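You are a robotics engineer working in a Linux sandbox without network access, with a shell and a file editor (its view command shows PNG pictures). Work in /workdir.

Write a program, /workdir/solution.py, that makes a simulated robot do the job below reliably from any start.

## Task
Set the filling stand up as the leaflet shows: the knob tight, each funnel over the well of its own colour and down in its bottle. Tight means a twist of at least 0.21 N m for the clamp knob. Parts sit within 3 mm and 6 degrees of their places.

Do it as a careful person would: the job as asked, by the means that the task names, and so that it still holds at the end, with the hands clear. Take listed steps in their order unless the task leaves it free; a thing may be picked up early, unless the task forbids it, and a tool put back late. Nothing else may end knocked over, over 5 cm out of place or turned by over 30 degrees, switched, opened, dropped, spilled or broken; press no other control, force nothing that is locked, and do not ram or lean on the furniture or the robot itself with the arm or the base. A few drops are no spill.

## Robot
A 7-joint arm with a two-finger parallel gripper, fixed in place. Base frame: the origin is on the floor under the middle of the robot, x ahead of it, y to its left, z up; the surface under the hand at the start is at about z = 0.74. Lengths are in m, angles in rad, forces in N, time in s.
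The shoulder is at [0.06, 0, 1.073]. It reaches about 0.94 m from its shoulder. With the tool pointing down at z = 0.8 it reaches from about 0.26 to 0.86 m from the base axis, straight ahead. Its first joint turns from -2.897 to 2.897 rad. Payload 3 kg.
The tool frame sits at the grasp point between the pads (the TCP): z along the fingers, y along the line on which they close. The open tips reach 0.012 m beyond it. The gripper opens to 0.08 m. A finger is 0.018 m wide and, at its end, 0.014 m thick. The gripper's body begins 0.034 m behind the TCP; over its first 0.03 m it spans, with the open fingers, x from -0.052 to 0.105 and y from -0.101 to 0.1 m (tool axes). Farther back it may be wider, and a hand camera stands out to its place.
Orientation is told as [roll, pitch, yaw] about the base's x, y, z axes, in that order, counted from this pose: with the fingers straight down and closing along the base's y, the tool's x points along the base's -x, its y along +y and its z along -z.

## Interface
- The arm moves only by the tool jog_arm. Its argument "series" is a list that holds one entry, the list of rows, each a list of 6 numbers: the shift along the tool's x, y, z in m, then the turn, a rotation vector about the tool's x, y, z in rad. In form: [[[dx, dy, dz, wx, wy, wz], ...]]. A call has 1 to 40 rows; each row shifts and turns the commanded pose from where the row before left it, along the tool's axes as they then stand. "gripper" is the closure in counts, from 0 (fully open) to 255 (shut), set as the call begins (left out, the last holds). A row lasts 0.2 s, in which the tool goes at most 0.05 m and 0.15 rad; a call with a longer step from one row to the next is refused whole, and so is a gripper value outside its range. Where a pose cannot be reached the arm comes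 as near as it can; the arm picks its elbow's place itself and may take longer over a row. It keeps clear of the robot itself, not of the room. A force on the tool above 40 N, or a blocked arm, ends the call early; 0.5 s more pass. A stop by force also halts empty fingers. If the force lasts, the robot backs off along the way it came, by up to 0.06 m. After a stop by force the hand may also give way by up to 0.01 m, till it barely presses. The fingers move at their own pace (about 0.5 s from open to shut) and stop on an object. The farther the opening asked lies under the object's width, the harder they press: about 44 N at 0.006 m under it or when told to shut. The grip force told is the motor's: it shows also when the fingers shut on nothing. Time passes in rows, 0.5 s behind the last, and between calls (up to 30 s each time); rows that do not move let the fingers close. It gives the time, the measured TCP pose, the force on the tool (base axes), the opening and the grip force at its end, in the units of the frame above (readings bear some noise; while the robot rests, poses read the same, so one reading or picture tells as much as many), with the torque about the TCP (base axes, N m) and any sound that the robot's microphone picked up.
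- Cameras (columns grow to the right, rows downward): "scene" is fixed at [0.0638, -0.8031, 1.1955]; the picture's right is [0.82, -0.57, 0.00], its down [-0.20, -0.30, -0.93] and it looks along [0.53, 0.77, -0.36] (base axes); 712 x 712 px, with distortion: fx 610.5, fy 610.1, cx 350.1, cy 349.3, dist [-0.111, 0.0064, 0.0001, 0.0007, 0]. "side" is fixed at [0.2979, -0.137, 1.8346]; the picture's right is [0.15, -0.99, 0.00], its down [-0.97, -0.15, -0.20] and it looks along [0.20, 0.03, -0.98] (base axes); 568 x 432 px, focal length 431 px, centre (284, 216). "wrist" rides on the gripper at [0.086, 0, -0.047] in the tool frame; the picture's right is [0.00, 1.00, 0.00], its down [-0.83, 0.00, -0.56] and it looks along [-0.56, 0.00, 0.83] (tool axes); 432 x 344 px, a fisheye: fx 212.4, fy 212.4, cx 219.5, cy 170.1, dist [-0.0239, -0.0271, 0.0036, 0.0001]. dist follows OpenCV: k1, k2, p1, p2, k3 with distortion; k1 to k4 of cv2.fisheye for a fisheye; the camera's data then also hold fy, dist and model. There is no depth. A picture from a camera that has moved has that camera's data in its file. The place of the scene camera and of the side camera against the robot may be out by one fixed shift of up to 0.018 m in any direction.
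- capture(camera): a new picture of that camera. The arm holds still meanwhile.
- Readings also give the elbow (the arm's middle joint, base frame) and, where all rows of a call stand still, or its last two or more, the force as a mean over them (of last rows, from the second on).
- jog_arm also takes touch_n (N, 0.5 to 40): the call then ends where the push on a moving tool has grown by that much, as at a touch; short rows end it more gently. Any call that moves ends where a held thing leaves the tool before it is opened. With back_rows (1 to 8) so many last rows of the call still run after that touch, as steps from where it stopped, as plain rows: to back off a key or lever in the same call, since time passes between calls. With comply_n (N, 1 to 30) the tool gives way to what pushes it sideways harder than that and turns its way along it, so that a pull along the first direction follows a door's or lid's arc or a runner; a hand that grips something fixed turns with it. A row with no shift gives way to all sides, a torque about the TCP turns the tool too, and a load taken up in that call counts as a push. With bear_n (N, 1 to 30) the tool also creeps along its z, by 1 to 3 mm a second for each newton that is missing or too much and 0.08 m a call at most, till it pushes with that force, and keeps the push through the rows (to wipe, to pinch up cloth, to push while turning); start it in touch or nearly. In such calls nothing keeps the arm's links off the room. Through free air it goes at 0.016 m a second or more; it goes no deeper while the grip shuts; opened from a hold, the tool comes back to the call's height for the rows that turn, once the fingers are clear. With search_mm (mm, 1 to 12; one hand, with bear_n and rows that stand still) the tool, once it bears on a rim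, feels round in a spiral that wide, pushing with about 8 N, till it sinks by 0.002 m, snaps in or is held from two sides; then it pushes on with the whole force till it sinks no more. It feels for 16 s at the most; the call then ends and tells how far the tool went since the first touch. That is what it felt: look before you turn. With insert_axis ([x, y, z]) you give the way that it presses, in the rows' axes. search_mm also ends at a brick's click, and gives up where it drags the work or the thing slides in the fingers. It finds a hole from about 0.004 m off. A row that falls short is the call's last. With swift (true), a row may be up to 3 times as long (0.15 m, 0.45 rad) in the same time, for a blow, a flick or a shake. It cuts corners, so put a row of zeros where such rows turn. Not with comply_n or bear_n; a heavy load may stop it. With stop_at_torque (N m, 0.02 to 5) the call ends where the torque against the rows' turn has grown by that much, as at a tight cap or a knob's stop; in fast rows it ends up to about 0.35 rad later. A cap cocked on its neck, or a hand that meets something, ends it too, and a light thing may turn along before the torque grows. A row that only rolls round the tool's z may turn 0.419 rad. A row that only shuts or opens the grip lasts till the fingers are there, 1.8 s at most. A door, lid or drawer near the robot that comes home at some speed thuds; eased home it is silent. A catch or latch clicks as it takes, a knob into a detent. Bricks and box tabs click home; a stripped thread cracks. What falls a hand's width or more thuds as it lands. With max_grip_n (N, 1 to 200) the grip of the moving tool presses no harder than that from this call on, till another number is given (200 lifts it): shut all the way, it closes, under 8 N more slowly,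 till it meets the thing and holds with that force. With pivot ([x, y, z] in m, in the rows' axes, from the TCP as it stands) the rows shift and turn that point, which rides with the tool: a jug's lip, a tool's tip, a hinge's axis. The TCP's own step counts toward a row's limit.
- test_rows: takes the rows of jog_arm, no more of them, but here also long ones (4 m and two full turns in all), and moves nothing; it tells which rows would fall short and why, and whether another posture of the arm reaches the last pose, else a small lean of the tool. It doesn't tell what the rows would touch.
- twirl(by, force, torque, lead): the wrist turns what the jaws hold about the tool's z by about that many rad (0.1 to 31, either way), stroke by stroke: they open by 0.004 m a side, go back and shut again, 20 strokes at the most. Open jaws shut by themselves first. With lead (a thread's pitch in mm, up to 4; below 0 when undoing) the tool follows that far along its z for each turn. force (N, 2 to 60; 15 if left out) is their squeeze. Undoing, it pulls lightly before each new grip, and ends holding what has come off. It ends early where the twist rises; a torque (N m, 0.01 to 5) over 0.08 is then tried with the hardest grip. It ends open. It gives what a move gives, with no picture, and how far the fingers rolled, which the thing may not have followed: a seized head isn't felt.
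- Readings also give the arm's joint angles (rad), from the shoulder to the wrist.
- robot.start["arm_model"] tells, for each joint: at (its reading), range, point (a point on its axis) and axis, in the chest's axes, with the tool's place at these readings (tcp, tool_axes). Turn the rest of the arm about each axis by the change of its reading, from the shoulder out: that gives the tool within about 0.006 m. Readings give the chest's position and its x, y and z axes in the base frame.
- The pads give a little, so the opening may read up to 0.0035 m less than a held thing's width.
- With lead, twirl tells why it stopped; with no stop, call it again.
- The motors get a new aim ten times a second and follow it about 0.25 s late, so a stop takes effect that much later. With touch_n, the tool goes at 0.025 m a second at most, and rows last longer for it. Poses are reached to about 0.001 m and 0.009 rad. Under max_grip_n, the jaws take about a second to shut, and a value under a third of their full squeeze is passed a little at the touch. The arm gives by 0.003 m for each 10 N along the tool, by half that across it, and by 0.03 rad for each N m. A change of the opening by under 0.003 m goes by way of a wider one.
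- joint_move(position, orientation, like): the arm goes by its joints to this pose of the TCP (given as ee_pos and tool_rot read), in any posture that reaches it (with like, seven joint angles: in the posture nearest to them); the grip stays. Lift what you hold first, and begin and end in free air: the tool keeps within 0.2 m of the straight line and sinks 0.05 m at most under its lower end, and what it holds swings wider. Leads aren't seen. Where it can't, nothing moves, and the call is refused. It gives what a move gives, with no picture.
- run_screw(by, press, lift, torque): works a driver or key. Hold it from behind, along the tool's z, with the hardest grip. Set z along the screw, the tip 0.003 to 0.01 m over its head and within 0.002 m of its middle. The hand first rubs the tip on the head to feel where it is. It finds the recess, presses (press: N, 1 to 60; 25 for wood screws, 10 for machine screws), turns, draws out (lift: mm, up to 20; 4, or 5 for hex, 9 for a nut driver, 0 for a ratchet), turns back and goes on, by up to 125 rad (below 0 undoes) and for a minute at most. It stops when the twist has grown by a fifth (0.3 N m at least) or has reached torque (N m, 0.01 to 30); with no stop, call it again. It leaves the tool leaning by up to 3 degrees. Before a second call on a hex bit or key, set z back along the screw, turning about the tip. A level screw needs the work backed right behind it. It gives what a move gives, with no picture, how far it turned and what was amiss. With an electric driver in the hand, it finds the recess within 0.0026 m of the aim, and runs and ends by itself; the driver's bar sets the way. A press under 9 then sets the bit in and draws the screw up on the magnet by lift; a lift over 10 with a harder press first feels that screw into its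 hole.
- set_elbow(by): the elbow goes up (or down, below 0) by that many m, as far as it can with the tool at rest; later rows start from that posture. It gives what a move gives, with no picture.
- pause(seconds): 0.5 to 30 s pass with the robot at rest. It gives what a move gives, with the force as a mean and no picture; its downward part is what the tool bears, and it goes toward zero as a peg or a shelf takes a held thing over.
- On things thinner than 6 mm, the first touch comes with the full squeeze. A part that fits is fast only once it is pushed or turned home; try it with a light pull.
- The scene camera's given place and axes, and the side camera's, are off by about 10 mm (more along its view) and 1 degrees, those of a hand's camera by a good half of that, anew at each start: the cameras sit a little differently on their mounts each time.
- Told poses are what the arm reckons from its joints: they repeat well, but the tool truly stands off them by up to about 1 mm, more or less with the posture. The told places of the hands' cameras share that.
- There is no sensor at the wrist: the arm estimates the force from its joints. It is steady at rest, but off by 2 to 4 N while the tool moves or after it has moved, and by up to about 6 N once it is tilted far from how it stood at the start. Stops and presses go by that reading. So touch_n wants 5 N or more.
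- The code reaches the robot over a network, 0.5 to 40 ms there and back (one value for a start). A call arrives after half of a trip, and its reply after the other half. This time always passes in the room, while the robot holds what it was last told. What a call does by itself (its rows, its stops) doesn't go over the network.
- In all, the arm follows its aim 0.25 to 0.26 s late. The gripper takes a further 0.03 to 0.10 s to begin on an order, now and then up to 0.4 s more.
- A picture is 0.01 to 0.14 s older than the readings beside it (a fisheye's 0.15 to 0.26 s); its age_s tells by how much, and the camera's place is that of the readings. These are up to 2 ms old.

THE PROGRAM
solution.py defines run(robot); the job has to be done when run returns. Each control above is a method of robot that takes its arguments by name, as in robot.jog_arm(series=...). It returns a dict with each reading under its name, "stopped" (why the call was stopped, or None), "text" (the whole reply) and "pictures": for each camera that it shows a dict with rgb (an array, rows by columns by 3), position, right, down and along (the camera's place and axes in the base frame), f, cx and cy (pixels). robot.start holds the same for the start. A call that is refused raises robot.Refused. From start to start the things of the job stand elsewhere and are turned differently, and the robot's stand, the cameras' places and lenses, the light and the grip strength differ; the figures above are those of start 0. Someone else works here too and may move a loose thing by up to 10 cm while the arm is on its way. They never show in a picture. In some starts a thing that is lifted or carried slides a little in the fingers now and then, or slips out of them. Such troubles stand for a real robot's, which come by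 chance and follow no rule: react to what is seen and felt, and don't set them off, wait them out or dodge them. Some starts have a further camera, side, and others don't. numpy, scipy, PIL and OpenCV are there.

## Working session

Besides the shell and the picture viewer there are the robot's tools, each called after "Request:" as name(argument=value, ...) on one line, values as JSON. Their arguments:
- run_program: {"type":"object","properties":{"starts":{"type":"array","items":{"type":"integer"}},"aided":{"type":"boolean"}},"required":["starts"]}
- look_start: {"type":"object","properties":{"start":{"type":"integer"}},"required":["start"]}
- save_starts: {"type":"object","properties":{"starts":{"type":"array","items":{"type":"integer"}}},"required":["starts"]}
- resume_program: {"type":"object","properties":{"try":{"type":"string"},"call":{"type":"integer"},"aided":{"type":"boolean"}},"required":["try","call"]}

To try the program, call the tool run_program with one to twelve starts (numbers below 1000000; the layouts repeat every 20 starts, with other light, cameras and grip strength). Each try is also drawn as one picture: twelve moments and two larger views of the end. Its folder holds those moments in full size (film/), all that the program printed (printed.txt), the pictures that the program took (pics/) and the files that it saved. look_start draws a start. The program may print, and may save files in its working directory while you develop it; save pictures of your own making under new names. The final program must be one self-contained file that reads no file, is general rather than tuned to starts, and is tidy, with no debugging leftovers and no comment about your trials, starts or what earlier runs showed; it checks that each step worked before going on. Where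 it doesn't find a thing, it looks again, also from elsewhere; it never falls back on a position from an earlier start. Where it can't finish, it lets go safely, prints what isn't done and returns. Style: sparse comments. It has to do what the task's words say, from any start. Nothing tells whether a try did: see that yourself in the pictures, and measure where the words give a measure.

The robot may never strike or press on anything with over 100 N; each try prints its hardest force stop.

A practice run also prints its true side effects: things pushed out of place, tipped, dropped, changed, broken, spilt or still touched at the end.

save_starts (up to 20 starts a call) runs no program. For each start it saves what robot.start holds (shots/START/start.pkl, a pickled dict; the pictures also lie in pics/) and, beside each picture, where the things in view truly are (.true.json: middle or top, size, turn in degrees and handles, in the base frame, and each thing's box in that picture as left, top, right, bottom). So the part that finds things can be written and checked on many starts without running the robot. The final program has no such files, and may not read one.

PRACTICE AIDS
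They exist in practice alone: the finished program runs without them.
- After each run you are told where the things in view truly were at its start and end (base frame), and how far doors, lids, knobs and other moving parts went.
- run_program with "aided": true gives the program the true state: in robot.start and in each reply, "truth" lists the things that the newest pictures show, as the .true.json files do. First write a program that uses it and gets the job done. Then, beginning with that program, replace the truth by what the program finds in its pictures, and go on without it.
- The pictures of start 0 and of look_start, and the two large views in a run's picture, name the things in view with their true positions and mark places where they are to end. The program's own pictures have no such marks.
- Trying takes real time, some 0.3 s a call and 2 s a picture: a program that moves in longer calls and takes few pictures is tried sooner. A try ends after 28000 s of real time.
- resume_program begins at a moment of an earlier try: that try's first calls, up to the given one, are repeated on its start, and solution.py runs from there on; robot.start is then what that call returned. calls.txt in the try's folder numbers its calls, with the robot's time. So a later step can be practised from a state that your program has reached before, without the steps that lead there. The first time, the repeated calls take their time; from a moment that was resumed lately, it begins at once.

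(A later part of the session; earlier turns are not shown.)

View /workdir/v/a.png

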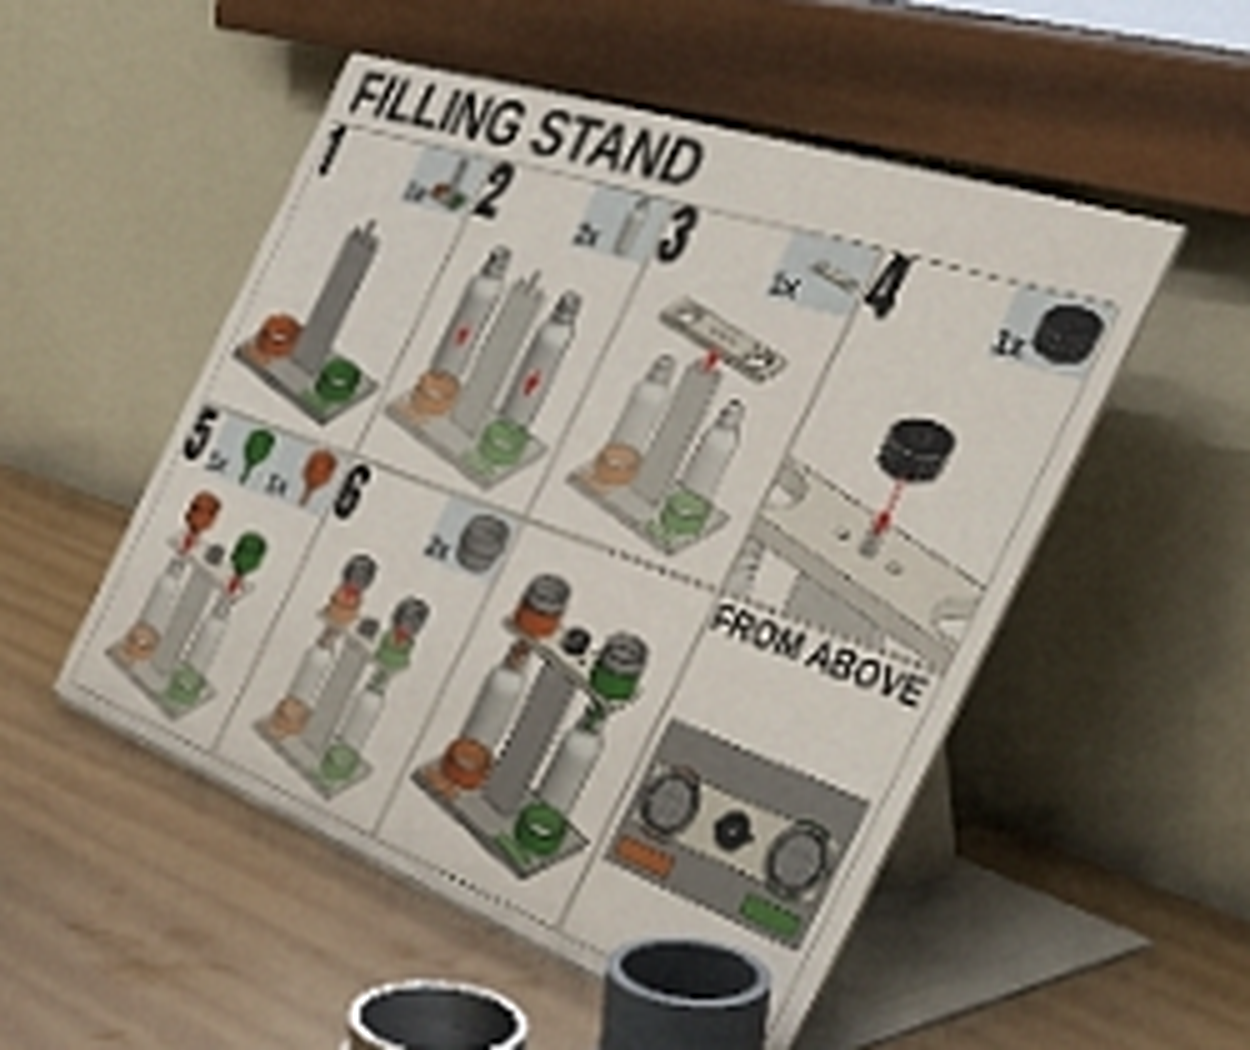

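View /workdir/v/b.png

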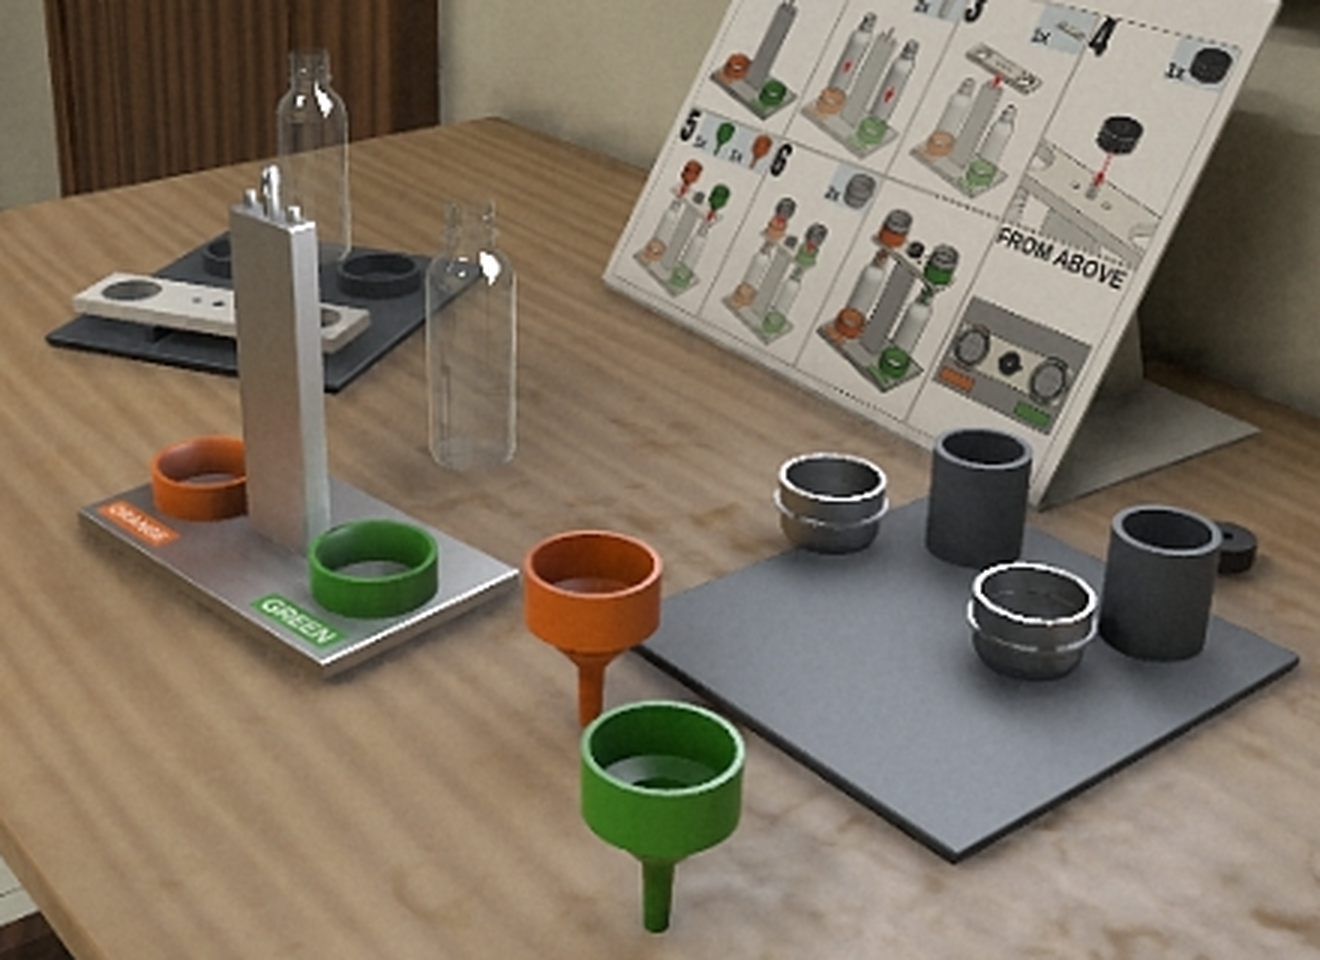

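View /workdir/v/c.png

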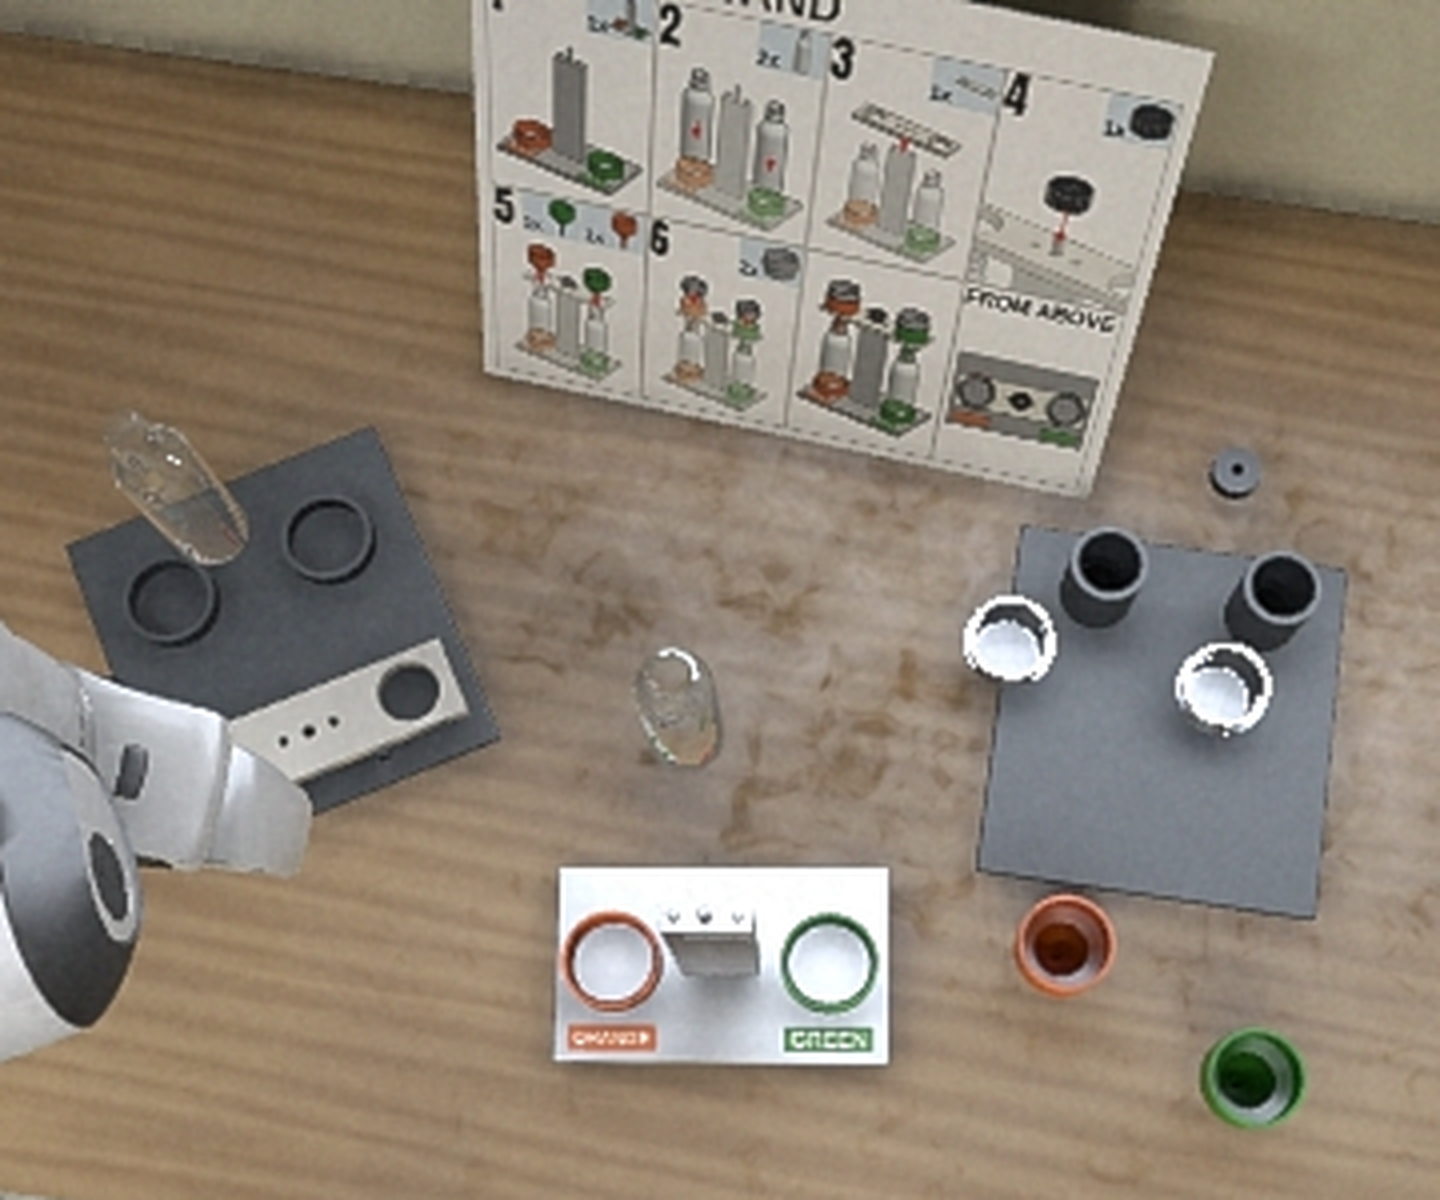

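```bash
cd /workdir; python3 -c "
from PIL import Image
for k in range(5):
    M=Image.new('RGB',(1424,1424))
    for j in range(4):
        M.paste(Image.open(f'shots/{k*4+j}/pics/000_scene.png'),((j%2)*712,(j//2)*712))
    M.save(f'v/m{k}.png')
import json,glob
for s in range(20):
    T={}
    for f in glob.glob(f'shots/{s}/pics/*.true.json'):
        for t in json.load(open(f))['things']:
            T[(t['name'],tuple(t['centre']))]=t
    print('start',s)
    for k in sorted(T): t=T[k]; print('  ',t['name'],t['centre'],t['size'],t['yaw'],t['tilt'],t['foot_top_z'],{a:b for a,b in t.items() if a not in ('name','centre','size','yaw','tilt','foot_top_z','box')} or '')
"
```

```text
start 0
   clamp knob [0.833, -0.347, 0.749] [0.03, 0.03, 0.018] 130.0 0 [0.74, 0.758] 
   filling funnel [0.425, -0.385, 0.78] [0.055, 0.058, 0.08] -104.0 0 [0.74, 0.82] 
   filling funnel [0.487, -0.265, 0.78] [0.055, 0.058, 0.08] -7.0 0 [0.74, 0.82] 
   filling stand [0.453, -0.059, 0.845] [0.21, 0.124, 0.211] -82.0 0 [0.74, 0.951] 
   funnel bridge [0.56, 0.225, 0.765] [0.196, 0.052, 0.01] -58.0 0 [0.76, 0.77] 
   open bottle [0.599, -0.011, 0.817] [0.05, 0.048, 0.154] -26.0 0 [0.74, 0.894] 
   open bottle [0.691, 0.324, 0.825] [0.05, 0.048, 0.154] 180.0 0 [0.748, 0.902] 
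   parts board [0.624, 0.265, 0.751] [0.22, 0.24, 0.022] -58.0 0 [0.74, 0.762] 
   strainer cup [0.675, -0.351, 0.764] [0.056, 0.056, 0.033] 74.0 0 [0.748, 0.781] 
   strainer cup [0.686, -0.211, 0.764] [0.056, 0.056, 0.033] -169.0 0 [0.748, 0.781] 
start 1
   clamp knob [0.614, -0.504, 0.749] [0.03, 0.03, 0.018] 83.0 0 [0.74, 0.758] 
   filling funnel [0.466, -0.313, 0.78] [0.055, 0.058, 0.08] 58.0 0 [0.74, 0.82] 
   filling funnel [0.82, -0.391, 0.762] [0.055, 0.058, 0.08] 71.0 71 [0.712, 0.812] 
   filling stand [0.705, -0.074, 0.845] [0.21, 0.124, 0.211] -98.0 0 [0.74, 0.951] 
   funnel bridge [0.566, 0.21, 0.765] [0.196, 0.052, 0.01] -98.0 0 [0.76, 0.77] 
   open bottle [0.57, -0.001, 0.817] [0.05, 0.048, 0.154] 150.0 0 [0.74, 0.894] 
   open bottle [0.854, 0.289, 0.764] [0.05, 0.048, 0.154] 84.0 90 [0.73, 0.797] 
   parts board [0.64, 0.199, 0.751] [0.22, 0.24, 0.022] -98.0 0 [0.74, 0.762] 
   strainer cup [0.488, -0.15, 0.756] [0.056, 0.056, 0.033] 66.0 0 [0.74, 0.773] 
   strainer cup [0.562, -0.384, 0.764] [0.056, 0.056, 0.033] 83.0 0 [0.748, 0.781] 
start 2
   clamp knob [0.428, 0.372, 0.749] [0.03, 0.03, 0.018] 176.0 0 [0.74, 0.758] 
   filling funnel [0.727, 0.361, 0.788] [0.055, 0.058, 0.08] 73.0 0 [0.748, 0.828] 
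   filling funnel [0.861, 0.245, 0.763] [0.055, 0.058, 0.08] -150.0 75 [0.714, 0.811] 
   filling stand [0.565, 0.524, 0.845] [0.21, 0.124, 0.211] -7.0 0 [0.74, 0.951] 
   funnel bridge [0.327, 0.639, 0.765] [0.196, 0.052, 0.01] -45.0 0 [0.76, 0.77] 
   open bottle [0.229, 0.784, 0.817] [0.05, 0.048, 0.154] -76.0 0 [0.74, 0.894] 
   open bottle [0.45, 0.774, 0.825] [0.05, 0.048, 0.154] 32.0 0 [0.748, 0.902] 
   parts board [0.38, 0.692, 0.751] [0.22, 0.24, 0.022] -45.0 0 [0.74, 0.762] 
   strainer cup [0.497, 0.277, 0.756] [0.056, 0.056, 0.033] -73.0 0 [0.74, 0.773] 
   strainer cup [0.695, 0.116, 0.756] [0.056, 0.056, 0.033] 89.0 0 [0.74, 0.773] 
start 3
   clamp knob [0.595, 0.472, 0.757] [0.03, 0.03, 0.018] 11.0 0 [0.748, 0.766] 
   filling funnel [0.547, 0.306, 0.788] [0.055, 0.058, 0.08] -151.0 0 [0.748, 0.828] 
   filling funnel [0.694, 0.533, 0.78] [0.055, 0.058, 0.08] -64.0 0 [0.74, 0.82] 
   filling stand [0.308, 0.553, 0.845] [0.21, 0.124, 0.211] 137.0 0 [0.74, 0.951] 
   funnel bridge [0.115, 0.78, 0.765] [0.196, 0.052, 0.01] -45.0 0 [0.76, 0.77] 
   open bottle [0.098, 0.487, 0.817] [0.05, 0.048, 0.154] -179.0 0 [0.74, 0.894] 
   open bottle [0.228, 0.776, 0.825] [0.05, 0.048, 0.154] 25.0 0 [0.748, 0.902] 
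   parts board [0.55, 0.451, 0.772] [0.22, 0.24, 0.064] -45.0 0 [0.74, 0.804] 
   strainer cup [0.429, 0.621, 0.756] [0.056, 0.056, 0.033] 49.0 0 [0.74, 0.773] 
   strainer cup [0.432, 0.32, 0.756] [0.056, 0.056, 0.033] 75.0 0 [0.74, 0.773] 
start 4
   clamp knob [0.732, -0.155, 0.749] [0.03, 0.03, 0.018] 47.0 0 [0.74, 0.758] 
   filling funnel [0.63, -0.382, 0.788] [0.055, 0.058, 0.08] 130.0 0 [0.748, 0.828] 
   filling funnel [0.719, -0.59, 0.78] [0.055, 0.058, 0.08] -66.0 0 [0.74, 0.82] 
   filling stand [0.563, -0.163, 0.845] [0.21, 0.124, 0.211] 159.0 0 [0.74, 0.951] 
   funnel bridge [0.583, 0.12, 0.765] [0.196, 0.052, 0.01] -90.0 0 [0.76, 0.77] 
   open bottle [0.449, 0.158, 0.817] [0.05, 0.048, 0.154] -54.0 0 [0.74, 0.894] 
   open bottle [0.729, 0.119, 0.825] [0.05, 0.048, 0.154] -179.0 0 [0.748, 0.902] 
   strainer cup [0.419, -0.407, 0.756] [0.056, 0.056, 0.033] -43.0 0 [0.74, 0.773] 
   strainer cup [0.608, -0.508, 0.764] [0.056, 0.056, 0.033] 169.0 0 [0.748, 0.781] 
start 5
   clamp knob [0.584, -0.393, 0.757] [0.03, 0.03, 0.018] 176.0 0 [0.748, 0.766] 
   filling funnel [0.607, -0.254, 0.788] [0.055, 0.058, 0.08] 175.0 0 [0.748, 0.828] 
   filling funnel [0.836, -0.398, 0.78] [0.055, 0.058, 0.08] 5.0 0 [0.74, 0.82] 
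   filling stand [0.541, -0.012, 0.845] [0.21, 0.124, 0.211] -15.0 0 [0.74, 0.951] 
   funnel bridge [0.567, 0.254, 0.765] [0.196, 0.052, 0.01] -98.0 0 [0.76, 0.77] 
   open bottle [0.725, 0.066, 0.817] [0.05, 0.048, 0.154] -170.0 0 [0.74, 0.894] 
   open bottle [0.803, 0.314, 0.817] [0.05, 0.048, 0.154] 122.0 0 [0.74, 0.894] 
   parts board [0.641, 0.243, 0.751] [0.22, 0.24, 0.022] -98.0 0 [0.74, 0.762] 
   strainer cup [0.469, -0.167, 0.756] [0.056, 0.056, 0.033] 74.0 0 [0.74, 0.773] 
   strainer cup [0.629, -0.513, 0.756] [0.056, 0.056, 0.033] -6.0 0 [0.74, 0.773] 
start 6
   clamp knob [0.387, -0.302, 0.749] [0.03, 0.03, 0.018] 43.0 0 [0.74, 0.758] 
   filling funnel [0.687, -0.498, 0.788] [0.055, 0.058, 0.08] -32.0 0 [0.748, 0.828] 
   filling funnel [0.721, -0.365, 0.788] [0.055, 0.058, 0.08] 98.0 0 [0.748, 0.828] 
   filling stand [0.521, -0.205, 0.845] [0.21, 0.124, 0.211] -89.0 0 [0.74, 0.951] 
   funnel bridge [0.583, 0.07, 0.765] [0.196, 0.052, 0.01] -90.0 0 [0.76, 0.77] 
   open bottle [0.427, 0.024, 0.817] [0.05, 0.048, 0.154] 22.0 0 [0.74, 0.894] 
   open bottle [0.687, -0.189, 0.817] [0.05, 0.048, 0.154] -6.0 0 [0.74, 0.894] 
   strainer cup [0.497, -0.524, 0.756] [0.056, 0.056, 0.033] -24.0 0 [0.74, 0.773] 
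   strainer cup [0.636, -0.34, 0.761] [0.056, 0.056, 0.033] 88.0 12 [0.739, 0.783] 
start 7
   clamp knob [0.706, 0.277, 0.757] [0.03, 0.03, 0.018] -75.0 0 [0.748, 0.766] 
   filling funnel [0.605, 0.233, 0.788] [0.055, 0.058, 0.08] 2.0 0 [0.748, 0.828] 
   filling funnel [0.652, 0.105, 0.78] [0.055, 0.058, 0.08] -159.0 0 [0.74, 0.82] 
   filling stand [0.429, 0.297, 0.845] [0.21, 0.124, 0.211] 41.0 0 [0.74, 0.951] 
   funnel bridge [0.327, 0.568, 0.765] [0.196, 0.052, 0.01] -45.0 0 [0.76, 0.77] 
   open bottle [0.296, 0.811, 0.764] [0.05, 0.048, 0.154] -142.0 90 [0.73, 0.797] 
   open bottle [0.356, 0.431, 0.817] [0.05, 0.048, 0.154] -32.0 0 [0.74, 0.894] 
   strainer cup [0.563, 0.487, 0.756] [0.056, 0.056, 0.033] -1.0 0 [0.74, 0.773] 
   strainer cup [0.734, 0.423, 0.756] [0.056, 0.056, 0.033] -41.0 0 [0.74, 0.773] 
start 8
   clamp knob [0.651, -0.251, 0.757] [0.03, 0.03, 0.018] -23.0 0 [0.748, 0.766] 
   filling funnel [0.579, -0.209, 0.788] [0.055, 0.058, 0.08] -131.0 0 [0.748, 0.828] 
   filling funnel [0.602, 0.114, 0.78] [0.055, 0.058, 0.08] -144.0 0 [0.74, 0.82] 
   filling stand [0.439, 0.011, 0.845] [0.21, 0.124, 0.211] -101.0 0 [0.74, 0.951] 
   funnel bridge [0.582, 0.313, 0.765] [0.196, 0.052, 0.01] -86.0 0 [0.76, 0.77] 
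   open bottle [0.711, 0.266, 0.825] [0.05, 0.048, 0.154] -86.0 0 [0.748, 0.902] 
   open bottle [0.857, 0.362, 0.764] [0.05, 0.048, 0.154] 94.0 90 [0.733, 0.795] 
   parts board [0.644, -0.306, 0.772] [0.22, 0.24, 0.064] -98.0 0 [0.74, 0.804] 
   strainer cup [0.59, 0.011, 0.756] [0.056, 0.056, 0.033] -146.0 0 [0.74, 0.773] 
   strainer cup [0.613, -0.321, 0.764] [0.056, 0.056, 0.033] 6.0 0 [0.748, 0.781] 
start 9
   clamp knob [0.522, 0.245, 0.749] [0.03, 0.03, 0.018] -146.0 0 [0.74, 0.758] 
   filling funnel [0.666, -0.072, 0.788] [0.055, 0.058, 0.08] 89.0 0 [0.748, 0.828] 
   filling funnel [0.825, -0.044, 0.78] [0.055, 0.058, 0.08] -142.0 0 [0.74, 0.82] 
   filling stand [0.657, 0.227, 0.845] [0.21, 0.124, 0.211] -81.0 0 [0.74, 0.951] 
   funnel bridge [0.562, 0.57, 0.765] [0.196, 0.052, 0.01] -94.0 0 [0.76, 0.77] 
   open bottle [0.509, 0.343, 0.817] [0.05, 0.048, 0.154] -131.0 0 [0.74, 0.894] 
   open bottle [0.685, 0.361, 0.774] [0.05, 0.048, 0.154] -9.0 82 [0.729, 0.82] 
   parts board [0.658, -0.02, 0.772] [0.22, 0.24, 0.064] -90.0 0 [0.74, 0.804] 
   strainer cup [0.593, -0.103, 0.764] [0.056, 0.056, 0.033] -88.0 0 [0.748, 0.781] 
   strainer cup [0.819, -0.166, 0.756] [0.056, 0.056, 0.033] 102.0 0 [0.74, 0.773] 
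start 10
   clamp knob [0.448, 0.151, 0.749] [0.03, 0.03, 0.018] -92.0 0 [0.74, 0.758] 
   filling funnel [0.628, 0.126, 0.78] [0.055, 0.058, 0.08] -147.0 0 [0.74, 0.82] 
   filling funnel [0.776, 0.252, 0.788] [0.055, 0.058, 0.08] 81.0 0 [0.748, 0.828] 
   filling stand [0.546, 0.437, 0.845] [0.21, 0.124, 0.211] -124.0 0 [0.74, 0.951] 
   funnel bridge [0.292, 0.603, 0.765] [0.196, 0.052, 0.01] -45.0 0 [0.76, 0.77] 
   open bottle [0.207, 0.757, 0.817] [0.05, 0.048, 0.154] 133.0 0 [0.74, 0.894] 
   open bottle [0.486, 0.565, 0.817] [0.05, 0.048, 0.154] 179.0 0 [0.74, 0.894] 
   parts board [0.345, 0.656, 0.751] [0.22, 0.24, 0.022] -45.0 0 [0.74, 0.762] 
   strainer cup [0.662, 0.232, 0.764] [0.056, 0.056, 0.033] 58.0 0 [0.748, 0.781] 
   strainer cup [0.746, 0.065, 0.756] [0.056, 0.056, 0.033] 80.0 0 [0.74, 0.773] 
start 11
   clamp knob [0.766, -0.097, 0.749] [0.03, 0.03, 0.018] -144.0 0 [0.74, 0.758] 
   filling funnel [0.531, -0.22, 0.78] [0.055, 0.058, 0.08] -83.0 0 [0.74, 0.82] 
   filling funnel [0.699, -0.527, 0.788] [0.055, 0.058, 0.08] -25.0 0 [0.748, 0.828] 
   filling stand [0.597, -0.09, 0.845] [0.21, 0.124, 0.211] 171.0 0 [0.74, 0.951] 
   funnel bridge [0.54, 0.133, 0.765] [0.196, 0.052, 0.01] -82.0 0 [0.76, 0.77] 
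   open bottle [0.602, 0.243, 0.825] [0.05, 0.048, 0.154] 14.0 0 [0.748, 0.902] 
   open bottle [0.733, -0.066, 0.764] [0.05, 0.048, 0.154] 164.0 89 [0.736, 0.793] 
   strainer cup [0.454, -0.544, 0.756] [0.056, 0.056, 0.033] -91.0 0 [0.74, 0.773] 
   strainer cup [0.67, -0.365, 0.764] [0.056, 0.056, 0.033] -94.0 0 [0.748, 0.781] 
start 12
   clamp knob [0.479, -0.108, 0.749] [0.03, 0.03, 0.018] -129.0 0 [0.74, 0.758] 
   filling funnel [0.642, -0.3, 0.788] [0.055, 0.058, 0.08] 101.0 0 [0.748, 0.828] 
   filling funnel [0.888, -0.337, 0.78] [0.055, 0.058, 0.08] 95.0 0 [0.74, 0.82] 
   filling stand [0.592, -0.066, 0.845] [0.21, 0.124, 0.211] 85.0 0 [0.74, 0.951] 
   funnel bridge [0.528, 0.273, 0.765] [0.196, 0.052, 0.01] -111.0 0 [0.76, 0.77] 
   open bottle [0.455, 0.033, 0.817] [0.05, 0.048, 0.154] 96.0 0 [0.74, 0.894] 
   open bottle [0.798, 0.177, 0.764] [0.05, 0.048, 0.154] -110.0 90 [0.73, 0.797] 
   parts board [0.598, 0.246, 0.751] [0.22, 0.24, 0.022] -111.0 0 [0.74, 0.762] 
   strainer cup [0.457, -0.326, 0.756] [0.056, 0.056, 0.033] -14.0 0 [0.74, 0.773] 
   strainer cup [0.542, -0.496, 0.756] [0.056, 0.056, 0.033] 68.0 0 [0.74, 0.773] 
start 13
   clamp knob [0.717, -0.183, 0.749] [0.03, 0.03, 0.018] -138.0 0 [0.74, 0.758] 
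   filling funnel [0.647, -0.468, 0.78] [0.055, 0.058, 0.08] 48.0 0 [0.74, 0.82] 
   filling funnel [0.852, -0.334, 0.78] [0.055, 0.058, 0.08] -8.0 0 [0.74, 0.82] 
   filling stand [0.617, -0.002, 0.845] [0.21, 0.124, 0.211] -7.0 0 [0.74, 0.951] 
   funnel bridge [0.583, 0.22, 0.765] [0.196, 0.052, 0.01] -90.0 0 [0.76, 0.77] 
   open bottle [0.457, 0.229, 0.817] [0.05, 0.048, 0.154] -171.0 0 [0.74, 0.894] 
   open bottle [0.863, 0.302, 0.764] [0.05, 0.048, 0.154] -82.0 90 [0.733, 0.795] 
   parts board [0.658, -0.32, 0.772] [0.22, 0.24, 0.064] -90.0 0 [0.74, 0.804] 
   strainer cup [0.454, -0.245, 0.756] [0.056, 0.056, 0.033] 44.0 0 [0.74, 0.773] 
   strainer cup [0.482, -0.344, 0.756] [0.056, 0.056, 0.033] 54.0 0 [0.74, 0.773] 
start 14
   clamp knob [0.732, -0.148, 0.749] [0.03, 0.03, 0.018] -23.0 0 [0.74, 0.758] 
   filling funnel [0.818, 0.132, 0.763] [0.055, 0.058, 0.08] -160.0 75 [0.714, 0.811] 
   filling funnel [0.906, -0.008, 0.78] [0.055, 0.058, 0.08] -55.0 0 [0.74, 0.82] 
   filling stand [0.618, 0.269, 0.845] [0.21, 0.124, 0.211] -36.0 0 [0.74, 0.951] 
   funnel bridge [0.683, 0.52, 0.765] [0.196, 0.052, 0.01] -90.0 0 [0.76, 0.77] 
   open bottle [0.571, 0.549, 0.817] [0.05, 0.048, 0.154] 156.0 0 [0.74, 0.894] 
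   open bottle [0.812, 0.358, 0.817] [0.05, 0.048, 0.154] 30.0 0 [0.74, 0.894] 
   strainer cup [0.697, -0.029, 0.764] [0.056, 0.056, 0.033] 149.0 0 [0.748, 0.781] 
   strainer cup [0.85, -0.115, 0.763] [0.056, 0.056, 0.033] -28.0 21 [0.734, 0.793] 
start 15
   clamp knob [0.642, -0.248, 0.75] [0.03, 0.03, 0.018] 132.0 9 [0.738, 0.762] 
   filling funnel [0.56, -0.533, 0.78] [0.055, 0.058, 0.08] -133.0 0 [0.74, 0.82] 
   filling funnel [0.776, -0.523, 0.78] [0.055, 0.058, 0.08] -38.0 0 [0.74, 0.82] 
   filling stand [0.658, -0.099, 0.845] [0.21, 0.124, 0.211] -95.0 0 [0.74, 0.951] 
   funnel bridge [0.564, 0.171, 0.765] [0.196, 0.052, 0.01] -96.0 0 [0.76, 0.77] 
   open bottle [0.694, 0.355, 0.764] [0.05, 0.048, 0.154] -179.0 90 [0.73, 0.797] 
   open bottle [0.833, 0.182, 0.817] [0.05, 0.048, 0.154] -94.0 0 [0.74, 0.894] 
   parts board [0.658, -0.37, 0.772] [0.22, 0.24, 0.064] -90.0 0 [0.74, 0.804] 
   strainer cup [0.485, -0.218, 0.756] [0.056, 0.056, 0.033] 87.0 0 [0.74, 0.773] 
   strainer cup [0.616, -0.34, 0.764] [0.056, 0.056, 0.033] -173.0 0 [0.748, 0.781] 
start 16
   clamp knob [0.685, 0.445, 0.749] [0.03, 0.03, 0.018] -129.0 0 [0.74, 0.758] 
   filling funnel [0.568, 0.575, 0.78] [0.055, 0.058, 0.08] 67.0 0 [0.74, 0.82] 
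   filling funnel [0.85, 0.142, 0.788] [0.055, 0.058, 0.08] 157.0 0 [0.748, 0.828] 
   filling stand [0.417, 0.296, 0.845] [0.21, 0.124, 0.211] 41.0 0 [0.74, 0.951] 
   funnel bridge [0.279, 0.571, 0.765] [0.196, 0.052, 0.01] -55.0 0 [0.76, 0.77] 
   open bottle [0.48, 0.776, 0.764] [0.05, 0.048, 0.154] -58.0 90 [0.733, 0.795] 
   open bottle [0.51, 0.485, 0.817] [0.05, 0.048, 0.154] -146.0 0 [0.74, 0.894] 
   parts board [0.774, 0.189, 0.772] [0.22, 0.24, 0.064] -36.0 0 [0.74, 0.804] 
   strainer cup [0.587, 0.391, 0.756] [0.056, 0.056, 0.033] -144.0 0 [0.74, 0.773] 
   strainer cup [0.775, 0.07, 0.764] [0.056, 0.056, 0.033] -91.0 0 [0.748, 0.781] 
start 17
   clamp knob [0.602, -0.151, 0.749] [0.03, 0.03, 0.018] -8.0 0 [0.74, 0.758] 
   filling funnel [0.49, -0.403, 0.78] [0.055, 0.058, 0.08] -73.0 0 [0.74, 0.82] 
   filling funnel [0.674, -0.413, 0.788] [0.055, 0.058, 0.08] -86.0 0 [0.748, 0.828] 
   filling stand [0.5, -0.015, 0.845] [0.21, 0.124, 0.211] -5.0 0 [0.74, 0.951] 
   funnel bridge [0.539, 0.227, 0.765] [0.196, 0.052, 0.01] -76.0 0 [0.76, 0.77] 
   open bottle [0.779, 0.082, 0.764] [0.05, 0.048, 0.154] -167.0 90 [0.733, 0.795] 
   open bottle [0.802, 0.3, 0.764] [0.05, 0.048, 0.154] -82.0 90 [0.74, 0.788] 
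   strainer cup [0.551, -0.232, 0.764] [0.056, 0.056, 0.033] -80.0 0 [0.748, 0.781] 
   strainer cup [0.582, -0.446, 0.761] [0.056, 0.056, 0.033] -108.0 13 [0.737, 0.785] 
start 18
   clamp knob [0.611, -0.237, 0.757] [0.03, 0.03, 0.018] -6.0 0 [0.748, 0.766] 
   filling funnel [0.654, -0.175, 0.788] [0.055, 0.058, 0.08] -95.0 0 [0.748, 0.828] 
   filling funnel [0.86, -0.322, 0.78] [0.055, 0.058, 0.08] -123.0 0 [0.74, 0.82] 
   filling stand [0.588, 0.018, 0.845] [0.21, 0.124, 0.211] 106.0 0 [0.74, 0.951] 
   funnel bridge [0.583, 0.27, 0.765] [0.196, 0.052, 0.01] -90.0 0 [0.76, 0.77] 
   open bottle [0.494, 0.28, 0.817] [0.05, 0.048, 0.154] 172.0 0 [0.74, 0.894] 
   open bottle [0.723, -0.073, 0.817] [0.05, 0.048, 0.154] -101.0 0 [0.74, 0.894] 
   parts board [0.658, -0.27, 0.772] [0.22, 0.24, 0.064] -90.0 0 [0.74, 0.804] 
   strainer cup [0.426, -0.173, 0.756] [0.056, 0.056, 0.033] 70.0 0 [0.74, 0.773] 
   strainer cup [0.558, -0.152, 0.763] [0.056, 0.056, 0.033] 32.0 19 [0.735, 0.791] 
start 19
   clamp knob [0.405, 0.343, 0.749] [0.03, 0.03, 0.018] 162.0 0 [0.74, 0.758] 
   filling funnel [0.694, 0.141, 0.788] [0.055, 0.058, 0.08] -135.0 0 [0.748, 0.828] 
   filling funnel [0.888, 0.335, 0.762] [0.055, 0.058, 0.08] -49.0 73 [0.713, 0.812] 
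   filling stand [0.54, 0.452, 0.845] [0.21, 0.124, 0.211] 50.0 0 [0.74, 0.951] 
   funnel bridge [0.309, 0.548, 0.765] [0.196, 0.052, 0.01] -33.0 0 [0.76, 0.77] 
   open bottle [0.314, 0.738, 0.825] [0.05, 0.048, 0.154] -155.0 0 [0.748, 0.902] 
   open bottle [0.697, 0.421, 0.817] [0.05, 0.048, 0.154] 173.0 0 [0.74, 0.894] 
   strainer cup [0.573, 0.178, 0.756] [0.056, 0.056, 0.033] -180.0 0 [0.74, 0.773] 
   strainer cup [0.796, 0.106, 0.763] [0.056, 0.056, 0.033] -29.0 18 [0.736, 0.789] 
```

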